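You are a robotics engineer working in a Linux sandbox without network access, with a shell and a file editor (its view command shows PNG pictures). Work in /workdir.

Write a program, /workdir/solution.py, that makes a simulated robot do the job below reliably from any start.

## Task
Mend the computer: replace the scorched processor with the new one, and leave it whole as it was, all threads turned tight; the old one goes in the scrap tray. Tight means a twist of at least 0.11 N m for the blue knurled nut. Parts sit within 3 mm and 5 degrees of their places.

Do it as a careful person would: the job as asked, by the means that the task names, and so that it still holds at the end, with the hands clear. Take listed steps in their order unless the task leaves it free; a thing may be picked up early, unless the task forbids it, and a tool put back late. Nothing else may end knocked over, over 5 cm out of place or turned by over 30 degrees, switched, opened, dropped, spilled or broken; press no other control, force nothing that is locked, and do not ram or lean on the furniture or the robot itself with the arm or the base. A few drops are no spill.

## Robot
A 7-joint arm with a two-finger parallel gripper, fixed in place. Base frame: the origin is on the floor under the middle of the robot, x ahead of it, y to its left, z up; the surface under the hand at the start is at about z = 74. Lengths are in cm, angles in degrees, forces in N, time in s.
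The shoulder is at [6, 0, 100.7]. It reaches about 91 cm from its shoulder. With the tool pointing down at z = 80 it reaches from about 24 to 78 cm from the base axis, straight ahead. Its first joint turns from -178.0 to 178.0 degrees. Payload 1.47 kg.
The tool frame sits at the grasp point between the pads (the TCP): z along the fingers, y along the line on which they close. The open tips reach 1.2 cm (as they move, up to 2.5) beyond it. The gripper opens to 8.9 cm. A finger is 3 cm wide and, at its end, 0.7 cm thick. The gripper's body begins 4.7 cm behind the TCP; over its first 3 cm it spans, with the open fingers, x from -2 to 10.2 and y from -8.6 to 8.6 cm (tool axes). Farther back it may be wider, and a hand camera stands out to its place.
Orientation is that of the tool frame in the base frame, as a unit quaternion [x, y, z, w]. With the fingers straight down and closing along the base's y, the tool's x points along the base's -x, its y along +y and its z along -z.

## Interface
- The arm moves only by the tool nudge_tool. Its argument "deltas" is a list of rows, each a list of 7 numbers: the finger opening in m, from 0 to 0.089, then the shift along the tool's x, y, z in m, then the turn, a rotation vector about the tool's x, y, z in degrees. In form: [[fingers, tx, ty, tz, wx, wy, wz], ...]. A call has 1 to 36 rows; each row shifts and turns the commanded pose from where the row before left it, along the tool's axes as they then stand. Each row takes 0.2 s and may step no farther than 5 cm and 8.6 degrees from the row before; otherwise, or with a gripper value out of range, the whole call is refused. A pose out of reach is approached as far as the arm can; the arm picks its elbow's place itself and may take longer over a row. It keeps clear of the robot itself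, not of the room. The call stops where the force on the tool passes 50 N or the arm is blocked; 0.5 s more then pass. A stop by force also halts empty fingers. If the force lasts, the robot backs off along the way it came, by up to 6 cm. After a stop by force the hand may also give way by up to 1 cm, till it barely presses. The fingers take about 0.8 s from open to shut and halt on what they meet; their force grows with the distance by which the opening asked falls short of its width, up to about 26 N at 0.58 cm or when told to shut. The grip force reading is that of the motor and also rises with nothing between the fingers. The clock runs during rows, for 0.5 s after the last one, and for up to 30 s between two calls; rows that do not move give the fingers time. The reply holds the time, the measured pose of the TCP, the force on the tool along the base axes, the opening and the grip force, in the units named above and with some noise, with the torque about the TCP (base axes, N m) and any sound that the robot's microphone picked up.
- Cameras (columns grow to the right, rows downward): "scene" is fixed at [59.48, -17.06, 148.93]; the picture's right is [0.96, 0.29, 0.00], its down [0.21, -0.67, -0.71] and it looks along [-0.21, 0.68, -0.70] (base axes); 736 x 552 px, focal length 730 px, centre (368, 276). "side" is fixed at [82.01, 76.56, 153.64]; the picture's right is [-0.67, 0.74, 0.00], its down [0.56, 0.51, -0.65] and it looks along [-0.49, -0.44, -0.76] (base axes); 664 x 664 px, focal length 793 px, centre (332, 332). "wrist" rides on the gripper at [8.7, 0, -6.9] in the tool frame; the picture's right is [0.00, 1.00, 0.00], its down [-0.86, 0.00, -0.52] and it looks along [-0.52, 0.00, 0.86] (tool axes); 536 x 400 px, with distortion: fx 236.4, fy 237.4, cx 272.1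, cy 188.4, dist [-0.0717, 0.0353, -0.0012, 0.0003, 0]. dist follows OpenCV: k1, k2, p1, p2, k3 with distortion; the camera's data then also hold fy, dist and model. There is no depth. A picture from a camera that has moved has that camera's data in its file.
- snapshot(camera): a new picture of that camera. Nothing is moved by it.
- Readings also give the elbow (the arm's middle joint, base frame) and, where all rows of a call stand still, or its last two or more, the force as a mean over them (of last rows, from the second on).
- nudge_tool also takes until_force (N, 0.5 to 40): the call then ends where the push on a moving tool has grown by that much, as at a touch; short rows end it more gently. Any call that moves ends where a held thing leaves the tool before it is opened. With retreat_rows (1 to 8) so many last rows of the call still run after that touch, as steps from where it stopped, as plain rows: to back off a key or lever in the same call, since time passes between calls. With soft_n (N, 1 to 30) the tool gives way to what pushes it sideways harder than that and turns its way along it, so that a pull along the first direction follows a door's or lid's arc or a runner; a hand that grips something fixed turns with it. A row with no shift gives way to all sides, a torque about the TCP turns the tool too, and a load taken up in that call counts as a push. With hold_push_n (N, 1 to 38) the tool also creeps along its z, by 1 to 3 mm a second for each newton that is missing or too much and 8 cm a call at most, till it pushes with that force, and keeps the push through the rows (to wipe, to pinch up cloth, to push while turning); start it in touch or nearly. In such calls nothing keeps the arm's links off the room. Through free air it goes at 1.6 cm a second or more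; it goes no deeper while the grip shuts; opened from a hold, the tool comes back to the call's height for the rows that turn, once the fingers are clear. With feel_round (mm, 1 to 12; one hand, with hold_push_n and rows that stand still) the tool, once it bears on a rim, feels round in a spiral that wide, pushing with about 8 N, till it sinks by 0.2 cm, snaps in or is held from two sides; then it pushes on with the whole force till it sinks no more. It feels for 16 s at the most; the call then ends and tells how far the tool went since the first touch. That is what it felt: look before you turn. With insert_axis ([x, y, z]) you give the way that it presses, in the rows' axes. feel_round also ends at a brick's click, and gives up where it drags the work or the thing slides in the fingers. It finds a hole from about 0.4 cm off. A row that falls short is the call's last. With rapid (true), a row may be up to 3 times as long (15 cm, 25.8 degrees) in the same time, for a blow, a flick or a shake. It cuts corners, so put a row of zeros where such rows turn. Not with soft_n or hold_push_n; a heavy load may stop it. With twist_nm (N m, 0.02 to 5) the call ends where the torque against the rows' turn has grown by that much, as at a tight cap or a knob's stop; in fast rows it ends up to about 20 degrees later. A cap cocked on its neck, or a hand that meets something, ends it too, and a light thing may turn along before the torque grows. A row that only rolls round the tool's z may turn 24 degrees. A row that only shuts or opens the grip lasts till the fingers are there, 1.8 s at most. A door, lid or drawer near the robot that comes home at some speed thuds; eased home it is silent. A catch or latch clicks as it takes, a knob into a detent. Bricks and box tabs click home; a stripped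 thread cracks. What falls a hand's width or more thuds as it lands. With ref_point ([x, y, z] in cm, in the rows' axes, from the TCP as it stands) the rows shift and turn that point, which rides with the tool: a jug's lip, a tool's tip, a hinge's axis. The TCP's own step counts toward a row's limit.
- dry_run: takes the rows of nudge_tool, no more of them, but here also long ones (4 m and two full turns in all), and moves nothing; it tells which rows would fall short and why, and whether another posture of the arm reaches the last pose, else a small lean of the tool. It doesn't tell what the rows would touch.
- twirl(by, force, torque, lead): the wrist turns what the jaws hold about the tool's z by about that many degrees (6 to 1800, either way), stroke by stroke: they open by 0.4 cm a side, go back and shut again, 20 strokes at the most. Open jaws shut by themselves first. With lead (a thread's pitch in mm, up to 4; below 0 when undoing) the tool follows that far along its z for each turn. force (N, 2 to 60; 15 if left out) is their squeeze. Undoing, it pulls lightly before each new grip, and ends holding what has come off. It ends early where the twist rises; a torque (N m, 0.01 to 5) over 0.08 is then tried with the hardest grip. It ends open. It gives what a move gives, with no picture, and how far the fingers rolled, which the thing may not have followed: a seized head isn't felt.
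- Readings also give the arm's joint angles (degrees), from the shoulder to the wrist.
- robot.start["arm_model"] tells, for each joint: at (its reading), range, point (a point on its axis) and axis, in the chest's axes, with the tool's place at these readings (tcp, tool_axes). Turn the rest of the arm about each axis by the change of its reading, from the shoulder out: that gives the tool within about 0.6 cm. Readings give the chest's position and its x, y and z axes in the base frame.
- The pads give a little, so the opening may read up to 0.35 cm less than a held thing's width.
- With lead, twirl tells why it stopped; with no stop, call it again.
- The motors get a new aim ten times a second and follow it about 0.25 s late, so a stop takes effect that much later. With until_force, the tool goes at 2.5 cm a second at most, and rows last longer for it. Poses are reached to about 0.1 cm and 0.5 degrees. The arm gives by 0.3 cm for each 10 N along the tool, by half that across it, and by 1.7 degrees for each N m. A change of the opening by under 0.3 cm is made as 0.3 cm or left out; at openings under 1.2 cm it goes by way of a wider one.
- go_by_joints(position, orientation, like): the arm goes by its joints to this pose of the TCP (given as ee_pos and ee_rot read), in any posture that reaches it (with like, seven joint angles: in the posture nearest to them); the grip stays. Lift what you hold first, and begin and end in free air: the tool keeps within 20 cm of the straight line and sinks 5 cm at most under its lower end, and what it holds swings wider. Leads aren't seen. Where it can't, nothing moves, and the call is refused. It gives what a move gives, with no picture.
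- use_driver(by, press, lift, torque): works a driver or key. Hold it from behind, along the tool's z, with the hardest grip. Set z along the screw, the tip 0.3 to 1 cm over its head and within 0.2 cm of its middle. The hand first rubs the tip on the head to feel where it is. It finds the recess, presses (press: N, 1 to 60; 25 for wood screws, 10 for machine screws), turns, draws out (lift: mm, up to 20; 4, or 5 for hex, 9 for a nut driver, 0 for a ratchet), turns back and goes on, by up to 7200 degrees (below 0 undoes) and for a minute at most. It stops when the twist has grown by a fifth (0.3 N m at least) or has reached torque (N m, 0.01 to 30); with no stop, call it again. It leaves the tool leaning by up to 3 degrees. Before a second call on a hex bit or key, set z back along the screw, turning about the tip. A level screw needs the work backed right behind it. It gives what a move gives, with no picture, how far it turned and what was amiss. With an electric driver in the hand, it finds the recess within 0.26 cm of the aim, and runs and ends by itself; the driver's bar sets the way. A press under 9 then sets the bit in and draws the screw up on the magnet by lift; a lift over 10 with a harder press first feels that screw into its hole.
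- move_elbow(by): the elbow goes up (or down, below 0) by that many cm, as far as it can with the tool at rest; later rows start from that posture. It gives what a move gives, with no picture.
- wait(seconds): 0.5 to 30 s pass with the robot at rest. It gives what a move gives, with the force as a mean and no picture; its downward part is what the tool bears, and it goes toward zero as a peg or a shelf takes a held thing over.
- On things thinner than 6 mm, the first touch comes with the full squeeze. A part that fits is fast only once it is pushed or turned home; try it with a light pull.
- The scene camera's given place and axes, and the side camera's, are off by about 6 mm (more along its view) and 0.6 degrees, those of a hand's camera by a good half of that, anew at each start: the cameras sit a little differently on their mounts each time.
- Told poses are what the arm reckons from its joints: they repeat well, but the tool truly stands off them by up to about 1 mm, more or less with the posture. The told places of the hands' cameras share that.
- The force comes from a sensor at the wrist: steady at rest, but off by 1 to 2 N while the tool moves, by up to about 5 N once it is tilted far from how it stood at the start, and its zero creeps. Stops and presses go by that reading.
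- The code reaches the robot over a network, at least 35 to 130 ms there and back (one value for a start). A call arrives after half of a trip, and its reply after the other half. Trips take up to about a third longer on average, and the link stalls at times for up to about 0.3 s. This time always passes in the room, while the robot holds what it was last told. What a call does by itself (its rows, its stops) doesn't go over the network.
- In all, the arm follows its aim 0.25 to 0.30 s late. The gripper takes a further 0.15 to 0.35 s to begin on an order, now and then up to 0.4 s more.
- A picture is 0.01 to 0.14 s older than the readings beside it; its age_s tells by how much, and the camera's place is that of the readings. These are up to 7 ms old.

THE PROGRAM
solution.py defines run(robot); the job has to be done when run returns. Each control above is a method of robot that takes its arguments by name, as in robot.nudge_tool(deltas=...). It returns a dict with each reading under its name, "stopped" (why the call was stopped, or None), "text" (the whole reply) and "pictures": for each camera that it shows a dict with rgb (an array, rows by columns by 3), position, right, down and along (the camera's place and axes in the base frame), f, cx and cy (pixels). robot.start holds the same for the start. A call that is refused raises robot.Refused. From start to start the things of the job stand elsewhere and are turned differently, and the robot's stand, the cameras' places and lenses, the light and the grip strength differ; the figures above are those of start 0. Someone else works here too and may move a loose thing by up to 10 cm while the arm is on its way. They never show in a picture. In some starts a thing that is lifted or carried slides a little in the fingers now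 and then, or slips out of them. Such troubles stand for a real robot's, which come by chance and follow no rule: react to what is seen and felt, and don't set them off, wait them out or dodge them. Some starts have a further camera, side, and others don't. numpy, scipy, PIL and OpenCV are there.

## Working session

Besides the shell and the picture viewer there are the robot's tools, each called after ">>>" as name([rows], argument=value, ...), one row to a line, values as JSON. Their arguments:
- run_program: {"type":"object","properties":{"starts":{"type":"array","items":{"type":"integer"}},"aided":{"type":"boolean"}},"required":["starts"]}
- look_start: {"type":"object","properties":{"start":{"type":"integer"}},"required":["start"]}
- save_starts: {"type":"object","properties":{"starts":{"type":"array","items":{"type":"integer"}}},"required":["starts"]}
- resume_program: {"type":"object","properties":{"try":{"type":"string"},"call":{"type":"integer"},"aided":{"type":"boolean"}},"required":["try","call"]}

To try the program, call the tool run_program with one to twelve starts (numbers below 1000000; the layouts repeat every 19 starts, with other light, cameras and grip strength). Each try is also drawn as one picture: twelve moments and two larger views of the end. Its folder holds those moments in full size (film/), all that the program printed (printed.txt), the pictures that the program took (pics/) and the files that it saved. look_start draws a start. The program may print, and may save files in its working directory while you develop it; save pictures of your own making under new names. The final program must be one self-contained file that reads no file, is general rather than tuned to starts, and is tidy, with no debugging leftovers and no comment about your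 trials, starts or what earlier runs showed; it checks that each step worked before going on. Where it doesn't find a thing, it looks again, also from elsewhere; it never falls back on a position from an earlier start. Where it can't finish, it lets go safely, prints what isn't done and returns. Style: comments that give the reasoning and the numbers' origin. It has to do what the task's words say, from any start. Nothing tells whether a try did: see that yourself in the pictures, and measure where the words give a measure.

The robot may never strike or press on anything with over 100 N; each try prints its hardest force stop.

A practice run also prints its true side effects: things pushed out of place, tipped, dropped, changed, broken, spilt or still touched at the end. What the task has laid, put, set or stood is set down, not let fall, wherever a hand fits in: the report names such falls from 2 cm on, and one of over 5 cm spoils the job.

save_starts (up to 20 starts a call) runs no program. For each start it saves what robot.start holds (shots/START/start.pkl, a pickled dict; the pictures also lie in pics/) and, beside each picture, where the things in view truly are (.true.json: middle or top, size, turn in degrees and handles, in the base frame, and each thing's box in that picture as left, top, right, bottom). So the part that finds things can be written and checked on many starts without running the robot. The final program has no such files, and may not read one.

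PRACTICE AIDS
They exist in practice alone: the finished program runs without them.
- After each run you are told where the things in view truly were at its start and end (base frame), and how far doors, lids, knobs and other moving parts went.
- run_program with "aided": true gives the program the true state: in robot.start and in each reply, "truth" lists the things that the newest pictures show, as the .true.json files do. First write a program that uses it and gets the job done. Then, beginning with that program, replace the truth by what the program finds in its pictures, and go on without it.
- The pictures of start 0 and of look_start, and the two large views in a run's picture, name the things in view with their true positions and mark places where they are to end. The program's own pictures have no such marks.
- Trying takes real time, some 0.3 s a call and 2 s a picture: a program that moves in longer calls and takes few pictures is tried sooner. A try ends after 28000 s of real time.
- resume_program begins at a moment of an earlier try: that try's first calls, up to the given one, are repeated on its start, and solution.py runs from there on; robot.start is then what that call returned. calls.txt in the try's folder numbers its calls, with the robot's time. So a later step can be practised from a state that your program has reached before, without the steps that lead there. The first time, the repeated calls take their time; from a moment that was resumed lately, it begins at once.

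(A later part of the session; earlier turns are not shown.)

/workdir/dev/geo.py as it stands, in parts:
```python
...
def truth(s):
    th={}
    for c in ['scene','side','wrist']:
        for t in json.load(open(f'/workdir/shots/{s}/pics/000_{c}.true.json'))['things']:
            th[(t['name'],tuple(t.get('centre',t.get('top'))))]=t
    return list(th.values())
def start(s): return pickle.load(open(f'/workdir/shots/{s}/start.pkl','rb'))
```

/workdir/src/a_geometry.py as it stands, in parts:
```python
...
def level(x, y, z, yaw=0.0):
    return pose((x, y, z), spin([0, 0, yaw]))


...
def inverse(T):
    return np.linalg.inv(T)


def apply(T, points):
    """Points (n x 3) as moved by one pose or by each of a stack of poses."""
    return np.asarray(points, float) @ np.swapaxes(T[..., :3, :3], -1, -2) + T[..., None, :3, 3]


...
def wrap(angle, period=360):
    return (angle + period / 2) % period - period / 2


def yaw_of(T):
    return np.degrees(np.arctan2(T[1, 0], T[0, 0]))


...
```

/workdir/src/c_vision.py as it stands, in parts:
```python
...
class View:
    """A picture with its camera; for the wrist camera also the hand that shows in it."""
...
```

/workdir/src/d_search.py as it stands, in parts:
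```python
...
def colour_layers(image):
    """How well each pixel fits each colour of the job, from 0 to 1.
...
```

```bash
cd /workdir; cat dev/geo.py dev/sheet.py dev/show.py dev/lib0.py; cat dev/dims.py | head -60; ls shots/7 shots/7/pics; python3 -c "
import sys; sys.path.insert(0,'dev')
import geo
for t in geo.truth(7): print(t)
"
```

```text
import numpy as np, cv2, pickle, json
def proj(pic, P):
    P=np.asarray(P,float); d=P-pic['position']
    z=d@pic['along']; x=d@pic['right']/z; y=d@pic['down']/z
    if 'dist' in pic:
        k1,k2,p1,p2,k3=pic['dist']; r2=x*x+y*y; k=1+r2*(k1+r2*(k2+r2*k3))
        x,y=x*k+2*p1*x*y+p2*(r2+2*x*x), y*k+p1*(r2+2*y*y)+2*p2*x*y
    uv=np.stack([pic['f']*x+pic['cx'], pic.get('fy',pic['f'])*y+pic['cy']],-1)
    uv[z<=0]=-1e4
    return uv
def rect(pic,c,yaw,z,hu,hv,res):
    u=np.array([np.cos(np.radians(yaw)),np.sin(np.radians(yaw)),0]); v=np.cross([0,0,1],u)
    U,V=np.meshgrid(np.arange(-hu,hu+1e-6,res),np.arange(hv,-hv-1e-6,-res))
    P=np.array([c[0],c[1],z])+U[...,None]*u+V[...,None]*v
    uv=proj(pic,P).astype(np.float32)
    return cv2.remap(pic['rgb'],uv[...,0],uv[...,1],cv2.INTER_CUBIC)
def truth(s):
    th={}
    for c in ['scene','side','wrist']:
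        for t in json.load(open(f'/workdir/shots/{s}/pics/000_{c}.true.json'))['things']:
            th[(t['name'],tuple(t.get('centre',t.get('top'))))]=t
    return list(th.values())
def start(s): return pickle.load(open(f'/workdir/shots/{s}/start.pkl','rb'))
import sys, cv2, numpy as np, glob
def sheet(ims, cols, out, scale=1.0, labels=None):
    ims=[cv2.resize(i,None,fx=scale,fy=scale,interpolation=cv2.INTER_CUBIC if scale>1 else cv2.INTER_AREA) for i in ims]
    h=max(i.shape[0] for i in ims); w=max(i.shape[1] for i in ims)
    rows=(len(ims)+cols-1)//cols
    S=np.zeros((rows*h,cols*w,3),np.uint8)
    for k,i in enumerate(ims):
        S[k//cols*h:k//cols*h+i.shape[0],k%cols*w:k%cols*w+i.shape[1]]=i
        cv2.putText(S,str(labels[k] if labels else k),(k%cols*w+4,k//cols*h+18),0,0.6,(0,255,255),2)
    cv2.imwrite(out,S)
if __name__=='__main__':
    cols=int(sys.argv[1]); scale=float(sys.argv[2]); fs=sys.argv[3:]
    sheet([cv2.imread(f) for f in fs],cols,'/workdir/v/s.png',scale,[f.split('/')[-1][:3] for f in fs])
import sys,pickle,cv2
from sheet import sheet
S=pickle.load(open(f'/workdir/runs/{sys.argv[1]}/shots.pkl','rb'))
if len(sys.argv)<3:
    print([(i,s['cam'][0],s['tag']) for i,s in enumerate(S)]); sys.exit()
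idx=eval(sys.argv[2]); cols=int(sys.argv[3]); sc=float(sys.argv[4]); crop=eval(sys.argv[5]) if len(sys.argv)>5 else (0,0,9999,9999)
sheet([S[i]['pic']['rgb'][crop[1]:crop[3],crop[0]:crop[2],::-1].copy() for i in idx],cols,'/workdir/v/s.png',sc,[f"{i} {S[i]['tag']}" for i in idx])
import numpy as np, cv2, pickle, json
from scipy.spatial.transform import Rotation as Rot

def down(psi):
    c, s = np.cos(np.radians(psi)), np.sin(np.radians(psi))
    return np.array([[c, s, 0], [s, -c, 0], [0, 0, -1.0]])
def wrap(a): return (a + 180) % 360 - 180

class Arm:
    def __init__(self, robot):
        self.robot = robot
        self.r = robot.start
        self.grip = self.r['grip_width']
        self.shots = []
    @property
    def p(self): return np.array(self.r['ee_pos'], float)
    @property
    def R(self): return Rot.from_quat(self.r['ee_rot']).as_matrix()
    @property
    def F(self): return np.array(self.r['ft_force'], float)
    @property
    def psi(self):
        R=self.R; h=np.degrees(np.arctan2(R[1,0],R[0,0]))
        ref=np.degrees(np.arctan2(self.p[1],self.p[0]-6))-self.r['joint angles'][6]
        return ref+wrap(h-ref)
    def show(self, tag=''):
        r=self.r; R=self.R
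        print(tag, 't', r['time_s'], r['ee_pos'], 'psi %.1f'%self.psi, np.round(np.degrees(R[:2,2]),1), 'F', r['ft_force'], 'T', r['wrist_torque'], 'w', r['grip_width'], r['grasp_force'], 'j', r['joint angles'][0],r['joint angles'][-1], r['stopped'] or '')
    def extra(self):
        print([l for l in self.r['text'].split('\n') if not any(l.startswith(s) for s in ('time','ee_','ft_','wrist','gr','joint','elbow','chest'))])
    def raw(self, rr, **kw):
        self.r = self.robot.nudge_tool(deltas=[[float(x) for x in r] for r in rr], **kw)
    def move(self, p, psi=None, grip=None, step=4.0, turn=7.0, hold=0, lean_to=0, **kw):
        if grip is not None: self.grip = min(grip, 8.9)
        p=np.array(p,float); p0,R0,h0=self.p,self.R,self.psi
        if psi is None: psi=h0
        lean=Rot.from_matrix(down(h0).T@R0).as_rotvec()
        L=np.radians([0,lean_to,0])
        n=int(max(1,np.ceil(np.linalg.norm(p-p0)/step),np.ceil((abs(psi-h0)+np.degrees(np.linalg.norm(L-lean)))/turn)))
        rows=[];Rk=R0
        for k in range(1,n+1):
            Rn=down(h0+(psi-h0)*k/n)@Rot.from_rotvec(lean*(1-k/n)+L*k/n).as_matrix()
            rows.append([self.grip/100,*(Rk.T@(p-p0)/n/100),*np.degrees(Rot.from_matrix(Rk.T@Rn).as_rotvec())]); Rk=Rn
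        rows+=[[self.grip/100,0,0,0,0,0,0]]*hold
        for k in range(0, len(rows), 36):
            self.raw(rows[k:k+36], **kw)
            if self.r['stopped']: break
    def shift(self, d, n=1, hold=0, **kw):
        d=self.R.T@np.array(d,float)/100/n
        self.raw([[self.grip/100,*d,0,0,0]]*n+[[self.grip/100,0,0,0,0,0,0]]*hold, **kw)
    def fingers(self, w, n=1):
        self.grip = w
        self.raw([[w/100,0,0,0,0,0,0]]*n)
    def snap(self, cam='wrist', tag=''):
        s = self.s = self.robot.snapshot(camera=cam)
        self.shots.append(dict(tag=tag, cam=cam, pic=s['pictures'][cam], p=self.p, R=self.R, w=self.r['grip_width'], truth=s.get('truth')))
        return s['pictures'][cam]
    def dump(self):
        pickle.dump(self.shots, open('shots.pkl', 'wb'))

def things(r, name):
    t = r['truth']
    if isinstance(t, dict): t = t['things']
    return [x for x in t if x['name'] == name]
from vt import *
import scipy.sparse as sp
from scipy.sparse.linalg import spsolve
D=dict(wu0=9.7,wu1=9.95,wv0=9.35,wv1=9.6,wz=2.6,bz=6.0,bu=9.1,bv=8.7,zb=1.6,pv0=6.45,pv1=8.7,
 p1a=-8.25,p1b=-5.2,p1z=4.5,p2a=-3.8,p2b=-2.0,p2z=4.0,p3a=-1.2,p3b=0.6,p3z=4.0,p4a=1.3,p4b=4.55,p4z=3.05,p5a=5.9,p5b=7.6,p5z=3.6,
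 ca=-.55,cb=4.75,cc=-8.5,cd=-7.5,cz=2.5,ku=-6.15,kv=-6.85,kr=1.0,kz=1.9,ra=8.2,rb=8.4,rc=-7.7,rd=5.1,rz=4.1,tu=-3.9,tv=-4.0,tl=2.0,
 sb=2.0,so=2.5,si=2.05,sg=1.3,sz=2.85,s0=2.5,gold=1.7,qu=-8.15,qv=3.8,qp=1.3,qr=.42,qz=2.5,str_=.25,stz=9.3,
 nr=1.3,nh=.33,nz=.75,fw=2.5,fz=.9,fe=5.5,fv=1.1,ft=.55,fo=2.3,kw=2.5,kf=2.5,k1=-1.3,kt=1.7,ke=5.5,kev=1.1,ke0=-1.3,ke1=-.95,
 cw=2.0,c1=0.0,cl=1.8,ct=.275,ty=1.75,tx=.6,zblock=4.72,zfan=7.32,znut=9.0)
def build(d):
    class o: pass
    o.__class__; d=type('d',(),d)
    P=[box(-d.wu1,-d.wu0,-d.wv1,d.wv1,0,d.wz,'any'),box(d.wu0,d.wu1,-d.wv1,d.wv1,0,d.wz,'any'),box(-d.wu1,d.wu1,-d.wv1,-d.wv0,0,d.wz,'any'),box(-d.wu1,d.wu1,d.wv0,d.wv1,0,d.bz,'any'),
       box(-d.bu,d.bu,-d.bv,d.bv,d.zb-.04,d.zb,'board')]
    P+=[box(getattr(d,f'p{k}a'),getattr(d,f'p{k}b'),d.pv0,d.pv1,d.zb,getattr(d,f'p{k}z'),'grey any any') for k in range(1,6)]
    P+=[box(d.ca,d.cb,d.cc,d.cd,d.zb,d.cz,'grey'),disc(d.ku,d.kv,d.kr,d.zb,d.kz,'grey'),box(d.ra,d.rb,d.rc,d.rd,d.zb,d.rz,'any'),
        Prism([(d.tu,d.tv),(d.tu+d.tl,d.tv),(d.tu,d.tv+d.tl)],d.zb,d.zb+.01,'yellow'),box(-d.so,d.so,-d.sb,d.sb,d.zb,d.s0,'grey'),box(-d.gold,d.gold,-d.gold,d.gold,d.s0,d.s0+.01,'yellow')]
    P+=[disc(d.qu,d.qv-d.qp*k,d.qr,d.zb,d.qz,'grey any any') for k in range(7)]
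    for s in (-1,1):
        P.append(disc(4.6*s,0,d.str_,d.zb,d.stz,'any'))
        for t in (-1,1): P+=[box(d.sg*s,d.so*s,d.si*t,d.so*t,d.zb,d.sz,'grey'),box(d.si*s,d.so*s,d.sg*t,d.si*t,d.zb,d.sz,'grey')]
    return dict(case=P,nut=[disc(0,0,d.nr,-.75,d.nz,'nut'),disc(0,0,d.nh,-.76,d.nz+.01,'any')],
      fan=[box(-d.fw,d.fw,-d.fw,d.fw,-.9,d.fz,'dark'),box(-d.fe,d.fe,-d.fv,d.fv,d.ft,d.fz,'dark')],
      block=[box(-d.kw,d.kw,-d.kw,d.kw,-1.7,d.k1,'copper'),box(-d.kw,d.kw,-d.kf,d.kf,d.k1,d.kt,'fins any any'),box(-d.ke,d.ke,-d.kev,d.kev,d.ke0,d.ke1,'grey')],
      chip=[box(-d.cw,d.cw,-d.cw,d.cw,-.275,d.c1,'chip'),box(-d.cl,d.cl,-d.cl,d.cl,d.c1,d.ct,'grey'),Prism([(-d.ty,-d.ty),(-d.tx,-d.ty),(-d.ty,-d.tx)],d.ct,d.ct+.01,'yellow')])
def ends(P): return np.array([(e[0],e[1]) for p in P for e in p.edges()])
PIN=("zb","zblock","zfan","znut","kf"); D.update(p1a=-8.3,p1b=-5.3,p2a=-3.9,p2b=-2.1,p3a=-1.3,p3b=.5,p4a=1.2,p4b=4.4,p5a=5.8,p5b=7.4,p4z=2.95,ca=-.6,cb=4.6,cc=-8.35,cd=-7.45,kr=.92,ku=-6.2,kv=-6.8,ra=8.3,rb=8.5,rz=3.95,qu=-8.2,qr=.4,tv=-3.9,wv0=9.3,wv1=9.55); keys=list(D); Shape._spread_skin=lambda *a:None
# instances: (start, kind, frame key, local pose fn)
F={};pics=[]
def frame(key,t,z): F.setdefault(key,level(t['centre'][0],t['centre'][1],z,t['yaw'])); return key
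loc=dict(case=lambda d:level(0,0,0),chip=lambda d:level(0,0,d['s0']+.275),block=lambda d:level(0,0,d['zblock']),fan=lambda d:level(0,0,d['zfan']),nA=lambda d:level(-4.6,0,d['znut']),nB=lambda d:level(4.6,0,d['znut']))
def st(key,n): return [(k if k[0]!='n' else 'nut',key,loc[k]) for k in list(loc)[:n+1]]
for r in [os for os in sorted(glob.glob('/workdir/runs/008*'))]+['/011_start4','/009_start0']:
    r=r.split('/')[-1]; S=shots(r); s=int(r.split('start')[1])
    for x in S:
        if x['tag'] in('c0','c1','c2'): pics.append((s,x,st(frame(('case',r),tru(x,'processor fan')[0],74),5)))
        if x['tag']=='cpu low': pics.append((s,x,[('chip',frame(('chip',r),tru(x,'new processor')[0],76.08),loc['case'])]))
S=shots('009_start0'); pics.append((0,S[15],st(('case','009_start0'),1)))
for x in shots('015_start4'):
    if x['tag'] in('socket','empty'): pics.append((4,x,st(('case','011_start4'),int(x['tag']=='socket'))))
    for tag,kind,name,z in (('block','block','finned cooling block',75.7),('fan','fan','processor fan',74.9),('nut','nut','blue knurled nut',74.75),('chip','chip','new processor',76.08),('old','chip','scorched processor',74.275)):
        if x['tag']==tag: pics.append((4,x,[(kind,frame((tag,round(t['centre'][0])),t,z),loc['case']) for t in tru(x,name)]))
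FIX={s:np.zeros(6) for s,_,_ in pics}; SH=np.zeros((len(pics),3)); Q={k:np.zeros(6) for k in F}
import calib
for s in FIX:
    P=[p for p in pics if p[0]==s and p[1]['tag'] in('c0','c1','c2')]; T=F[P[0][2][0][1]]
    FIX[s]=calib.calibrate([p[1]['pic'] for p in P],T[:2,3],yaw_of(T),75.6,verbose=False)[0][:6]
V=[mk(x) for _,x,_ in pics]
col={};n=len(keys)
for s in FIX: col[s]=n; n+=6
for k in F: col[k]=n; n+=6
c0=n; n+=3*len(pics); D0=dict(D)
for it,reach in enumerate((3,2,1.5,1.2,1.2,1,1,1,1,1,1)):
    B=build(D); shp={k:Shape(v,5) for k,v in B.items()}; E={k:ends(v) for k,v in B.items()}
    dB=[build({**D,k:D[k]+1e-3}) for k in keys]; dE={k:np.array([(ends(b[k])-E[k])/1e-3 for b in dB]) for k in B}
    rows=[];R=[];W=[];K=[]
    for i,(s,x,items) in enumerate(pics):
        v=V[i]; cam=lambda f,sh:pose(sh)@v.told@step(f); v.camera=cam(FIX[s],SH[i])
        things=[(shp[k],F[key]@step(Q[key])@l(D)) for k,key,l in items]
        for j,(k,key,l) in enumerate(items):
shots/7:
pics
start.pkl

shots/7/pics:
000_scene.json
000_scene.png
000_scene.true.json
000_side.json
000_side.png
000_side.true.json
000_wrist.json
000_wrist.png
000_wrist.true.json
{'name': 'new processor', 'centre': [30.2, 61.8, 76.1], 'size': [4.0, 4.0, 0.6], 'yaw': -44.0, 'tilt': 0, 'foot_top_z': [75.8, 76.3], 'box': [451, 86, 492, 129]}
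{'name': 'finned cooling block', 'centre': [33.6, 40.7, 78.7], 'size': [11.0, 5.0, 3.4], 'yaw': -45.0, 'tilt': 0, 'foot_top_z': [77.0, 80.4], 'box': [284, 99, 355, 164]}
{'name': 'processor fan', 'centre': [33.6, 40.7, 81.3], 'size': [11.0, 5.0, 1.8], 'yaw': -45.0, 'tilt': 0, 'foot_top_z': [80.4, 82.2], 'box': [286, 107, 361, 174]}
{'name': 'blue knurled nut', 'centre': [30.3, 43.9, 83.0], 'size': [2.6, 2.6, 1.5], 'yaw': -45.0, 'tilt': 0, 'foot_top_z': [82.3, 83.8], 'box': [348, 111, 375, 137]}
{'name': 'blue knurled nut', 'centre': [36.8, 37.4, 83.0], 'size': [2.6, 2.6, 1.5], 'yaw': -45.0, 'tilt': 0, 'foot_top_z': [82.3, 83.8], 'box': [287, 165, 309, 188]}
{'name': 'scrap tray', 'top': [44.6, 21.4, 74.4], 'size': [11.4, 8.4], 'yaw': -85.0}
{'name': 'open computer case', 'centre': [33.6, 40.7, 78.6], 'size': [20.0, 19.0, 9.3], 'yaw': -45.0, 'tilt': 0, 'foot_top_z': [74.0, 83.3], 'box': [221, 14, 428, 225]}
{'name': 'scrap tray', 'centre': [44.6, 21.4, 75.2], 'size': [13.0, 10.0, 2.5], 'yaw': -85.0, 'tilt': 0, 'foot_top_z': [74.0, 76.5], 'box': [150, 163, 238, 224]}
{'name': 'processor carrier', 'centre': [30.2, 61.8, 74.9], 'size': [8.5, 8.5, 1.8], 'yaw': -44.0, 'tilt': 0, 'foot_top_z': [74.0, 75.8], 'box': [421, 58, 506, 145]}
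{'name': 'computer leaflet', 'centre': [55.4, 61.3, 87.3], 'size': [42.0, 19.3, 26.5], 'yaw': -41.0, 'tilt': 0, 'foot_top_z': [74.0, 100.5], 'box': [300, 125, 583, 418]}
```

```bash
cd /workdir/dev; cat > t6.py <<'E'
from vt import *
import geo
ims=[]
for s in (7,8,13,0):
    st=geo.start(s); im=st['pictures']['scene']['rgb']
    v=View(st['pictures']['scene']); L=colour_layers(v.image)
    a=np.dstack([L['board'],L['mat'],L['red']+L['pink']]).clip(0,1)*255
    ims.append(np.hstack([im[...,::-1],a.astype(np.uint8)]))
cv2.imwrite('../v/s.png',cv2.resize(np.vstack(ims),None,fx=0.75,fy=0.75,interpolation=cv2.INTER_AREA))
E
python3 t6.py
```

```text
(no output)
```

View /workdir/v/s.png

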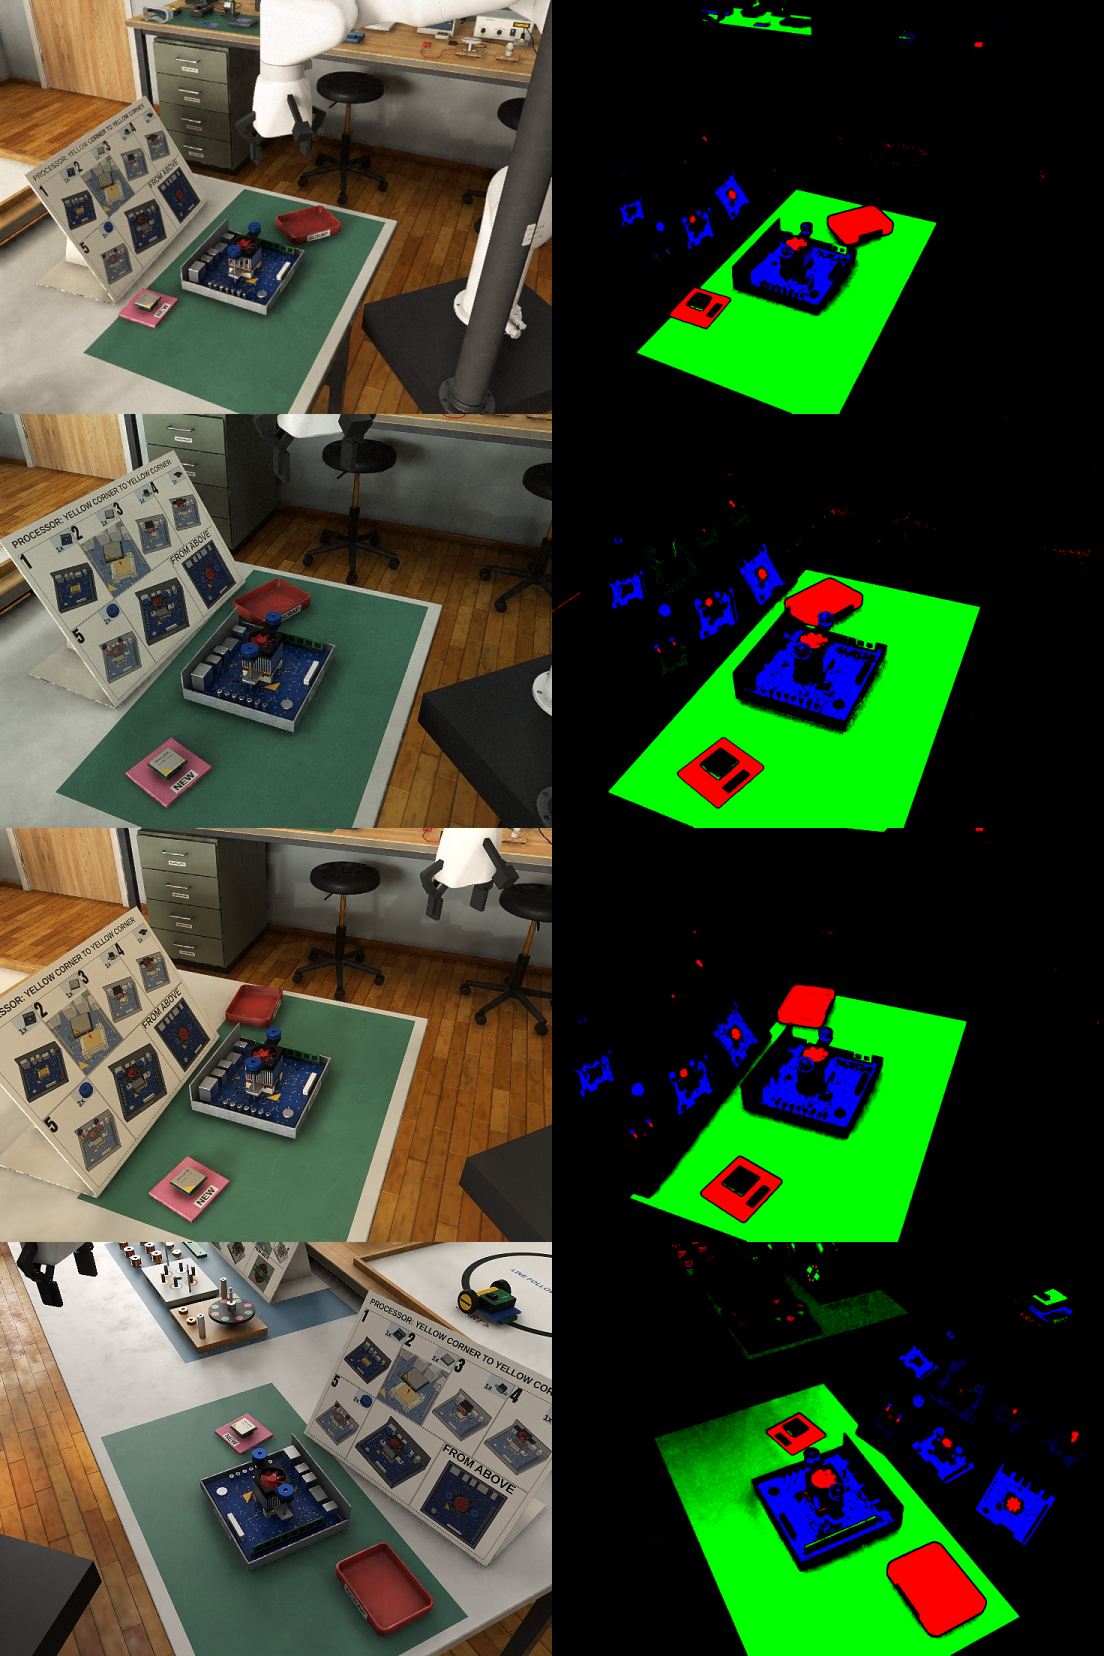

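```bash
cd /workdir/dev; cat > t7.py <<'E'
from vt import *
import geo
for s in range(19):
    T=geo.truth(s); g=lambda n:[x for x in T if x['name']==n and 'centre' in x][0]
    P=lambda t:level(*t['centre'],t['yaw'])
    C=P(g('processor fan')); L=g('computer leaflet'); Lp=P(L)
    foot=lambda t:-(apply(inverse(Lp),[t['centre']])[0][1]+L['size'][1]/2)
    loc=lambda t:apply(inverse(C),[t['centre']])[0][:2].round(1).tolist()+[round(wrap(t['yaw']-yaw_of(C)))]
    r=lambda t:round(np.hypot(t['centre'][0]-6,t['centre'][1]))
    tr,ca=g('scrap tray'),g('new processor')
    print(s,C[:2,3],round(yaw_of(C)),'leaf',loc(L),'tray',loc(tr),'%.1f'%foot(tr),r(tr),'cpu',loc(ca),'%.1f'%foot(ca),r(ca),'case %.1f'%foot(g('processor fan')),r(g('processor fan')),[x['name'] for x in T if x['name'] not in('computer leaflet','scrap tray','new processor','processor fan','finned cooling block','blue knurled nut','open computer case','processor carrier','scorched processor')], 'side' in geo.start(s)['pictures'])
E
python3 t7.py; python3 -c "
import sys; sys.path.insert(0,'/workdir/dev')
import geo
s=geo.start(0); print(s.keys()); print(s['arm_model'])
for k in range(19): s=geo.start(k); print(k,s['ee_pos'],s['joint angles'],s['chest position'])
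"
```

```text
dict_keys(['stopped', 'text', 'time_s', 'ee_pos', 'ee_rot', 'ft_force', 'wrist_torque', 'grip_width', 'grasp_force', 'joint angles', 'elbow', 'chest position', 'chest axes', 'pictures', 'arm_model'])
{'at': [88.95, -2.29, 0.47, 99.79, -0.02, 82.53, -90.44], 'range': [[-175.0, 175.0], [-116.0, 118.0], [-175.0, 175.0], [-3.0, 181.0], [-175.0, 175.0], [-95.0, 178.0], [-175.0, 175.0]], 'point': [[6.0, 0.0, 0.0], [6.0, 0.0, 0.0], [5.98, -1.17, 29.28], [6.03, 4.07, 29.49], [6.39, 39.04, 32.7], [6.39, 39.04, 32.7], [6.47, 46.63, 23.0]], 'axis': [[0.0, 0.0, 1.0], [-0.9998, 0.0183, 0.0], [-0.0007, -0.04, 0.9992], [-1.0, 0.0102, -0.0003], [0.0101, 0.9914, -0.1305], [-1.0, 0.0101, -0.0007], [0.0007, -0.0006, -1.0]], 'slides': [False, False, False, False, False, False, False], 'tcp': [6.48, 46.62, 8.02], 'tool_axes': [[-1.0, 0.0024, -0.0007], [0.0024, 1.0, -0.0006], [0.0007, -0.0006, -1.0]]}
0 [6.47, 46.62, 108.73] [88.9, -2.3, 0.5, 99.8, 0.0, 82.5, -90.4] [0.01, 0.0, 100.69]
1 [24.83, 36.86, 107.55] [62.5, -12.6, 0.3, 112.5, 0.1, 80.1, -117.3] [0.01, -0.0, 100.69]
2 [7.91, 38.34, 107.88] [87.0, -18.4, 0.1, 117.3, 0.0, 81.1, -92.8] [-0.01, -0.0, 100.7]
3 [45.27, 28.14, 107.26] [31.6, 0.8, 4.0, 98.7, -0.1, 80.5, -144.3] [-0.0, 0.02, 100.71]
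4 [19.89, 31.5, 104.29] [63.2, -26.4, 2.4, 129.6, 1.2, 76.7, -114.9] [-0.0, -0.0, 100.7]
5 [38.82, -5.26, 110.79] [65.3, -49.1, -44.0, 117.3, -32.3, 100.6, -153.6] [-0.0, 0.0, 100.7]
6 [45.55, -9.73, 107.84] [-40.9, -15.3, 23.3, 113.1, 6.0, 81.1, 160.6] [0.01, 0.01, 100.7]
7 [31.41, 33.76, 102.78] [52.3, -10.8, 0.7, 118.5, 0.2, 72.3, -127.1] [0.01, -0.0, 100.71]
8 [29.03, 36.31, 110.0] [56.4, -9.2, 1.1, 105.0, 0.2, 84.1, -122.5] [0.0, 0.02, 100.68]
9 [4.83, 36.15, 110.46] [90.2, -22.1, 1.3, 116.1, 0.5, 86.0, -88.7] [-0.0, 0.01, 100.7]
10 [36.43, 14.43, 108.26] [68.9, -33.9, -31.3, 123.3, -16.9, 86.6, -136.9] [-0.01, -0.01, 100.7]
11 [35.0, 30.37, 110.56] [43.8, -11.1, 2.3, 106.1, 0.2, 84.8, -134.2] [-0.0, -0.01, 100.72]
12 [41.02, 4.59, 111.47] [81.4, -43.4, -46.4, 113.3, -30.3, 98.5, -140.8] [0.01, -0.02, 100.69]
13 [45.82, 6.37, 101.91] [52.0, -18.6, -37.7, 123.0, -11.8, 72.3, -160.6] [-0.02, 0.0, 100.71]
14 [20.08, 29.93, 100.85] [65.7, -28.7, -0.7, 137.0, -0.3, 71.7, -114.8] [-0.0, 0.0, 100.7]
15 [37.14, 22.5, 109.83] [49.5, -18.4, -11.2, 113.6, -3.5, 84.4, -140.8] [0.02, 0.02, 100.72]
16 [52.7, -8.68, 101.89] [-113.0, -45.1, 76.8, 105.9, 43.7, 87.9, 136.5] [0.01, 0.0, 100.69]
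17 [38.23, 8.47, 106.67] [67.7, -38.9, -37.6, 126.1, -22.5, 86.8, -141.9] [0.01, -0.0, 100.7]
18 [47.77, 2.16, 105.79] [86.3, -37.5, -62.3, 112.5, -32.6, 87.5, -148.7] [0.01, -0.01, 100.71]Traceback (most recent call last):
  File "/workdir/dev/t7.py", line 6, in <module>
    C=P(g('processor fan')); L=g('computer leaflet'); Lp=P(L)
                               ~^^^^^^^^^^^^^^^^^^^^
  File "/workdir/dev/t7.py", line 4, in <lambda>
    T=geo.truth(s); g=lambda n:[x for x in T if x['name']==n and 'centre' in x][0]
                               ~~~~~~~~~~~~~~~~~~~~~~~~~~~~~~~~~~~~~~~~~~~~~~~~^^^
IndexError: list index out of range
```

```bash
cd /workdir/dev; python3 - <<'E'
import re
s=open('t7.py').read()
s=s.replace("g=lambda n:[x for x in T if x['name']==n and 'centre' in x][0]","g=lambda n:[x for x in T if n in x['name'] and 'centre' in x][0]").replace("g('computer leaflet')","g('leaflet')").replace("    P=lambda","    if not any('leaflet' in x['name'] for x in T): print(s,'none',{x['name'] for x in T}); continue\n    P=lambda")
open('t7.py','w').write(s)
E
python3 t7.py
```

```text
0 none {'finned cooling block', 'scrap tray', 'processor carrier', 'new processor', 'blue knurled nut', 'processor fan'}
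1 none {'finned cooling block', 'scrap tray', 'new processor', 'blue knurled nut', 'processor fan'}
2 none {'finned cooling block', 'scrap tray', 'processor carrier', 'new processor', 'blue knurled nut', 'processor fan'}
3 [30.1 44.2] -45 leaf [2.0, 30.4, -16] tray [22.2, 0.6, 16] 13.5 50 cpu [-18.6, -2.3, 17] 27.5 56 case 20.1 50 [] True
4 none {'finned cooling block', 'scrap tray', 'open computer case', 'processor carrier', 'new processor', 'blue knurled nut', 'processor fan'}
5 none {'finned cooling block', 'scrap tray', 'open computer case', 'processor carrier', 'new processor', 'blue knurled nut', 'processor fan'}
6 none {'finned cooling block', 'scrap tray', 'new processor', 'blue knurled nut', 'processor fan'}
7 [33.6 40.7] -45 leaf [0.8, 30.0, 4] tray [21.4, -5.9, -40] 27.5 44 cpu [-17.3, 12.5, 1] 6.5 66 case 20.2 49 [] True
8 [30.1 44.2] -45 leaf [5.7, 26.5, -4] tray [19.4, 6.7, -23] 9.1 55 cpu [-23.2, 4.1, -17] 14.7 64 case 17.2 50 [] True
9 none {'finned cooling block', 'scrap tray', 'new processor', 'blue knurled nut', 'processor fan'}
10 none {'finned cooling block', 'scrap tray', 'new processor', 'blue knurled nut', 'processor fan'}
11 none {'finned cooling block', 'scrap tray', 'open computer case', 'new processor', 'blue knurled nut', 'processor fan'}
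12 none {'finned cooling block', 'scrap tray', 'new processor', 'blue knurled nut', 'processor fan'}
13 none {'finned cooling block', 'scrap tray', 'new processor', 'blue knurled nut', 'processor fan'}
14 none {'finned cooling block', 'scrap tray', 'open computer case', 'processor carrier', 'new processor', 'blue knurled nut', 'processor fan'}
15 none {'finned cooling block', 'scrap tray', 'open computer case', 'new processor', 'blue knurled nut', 'processor fan'}
16 [47.5 -5. ] -90 leaf [2.9, 29.2, -10] tray [18.7, 4.7, 5] 11.7 52 cpu [-19.0, -3.2, -1] 26.1 41 case 19.6 42 [] True
17 none {'finned cooling block', 'scrap tray', 'new processor', 'blue knurled nut', 'processor fan'}
18 none {'finned cooling block', 'scrap tray', 'new processor', 'blue knurled nut', 'processor fan'}
```

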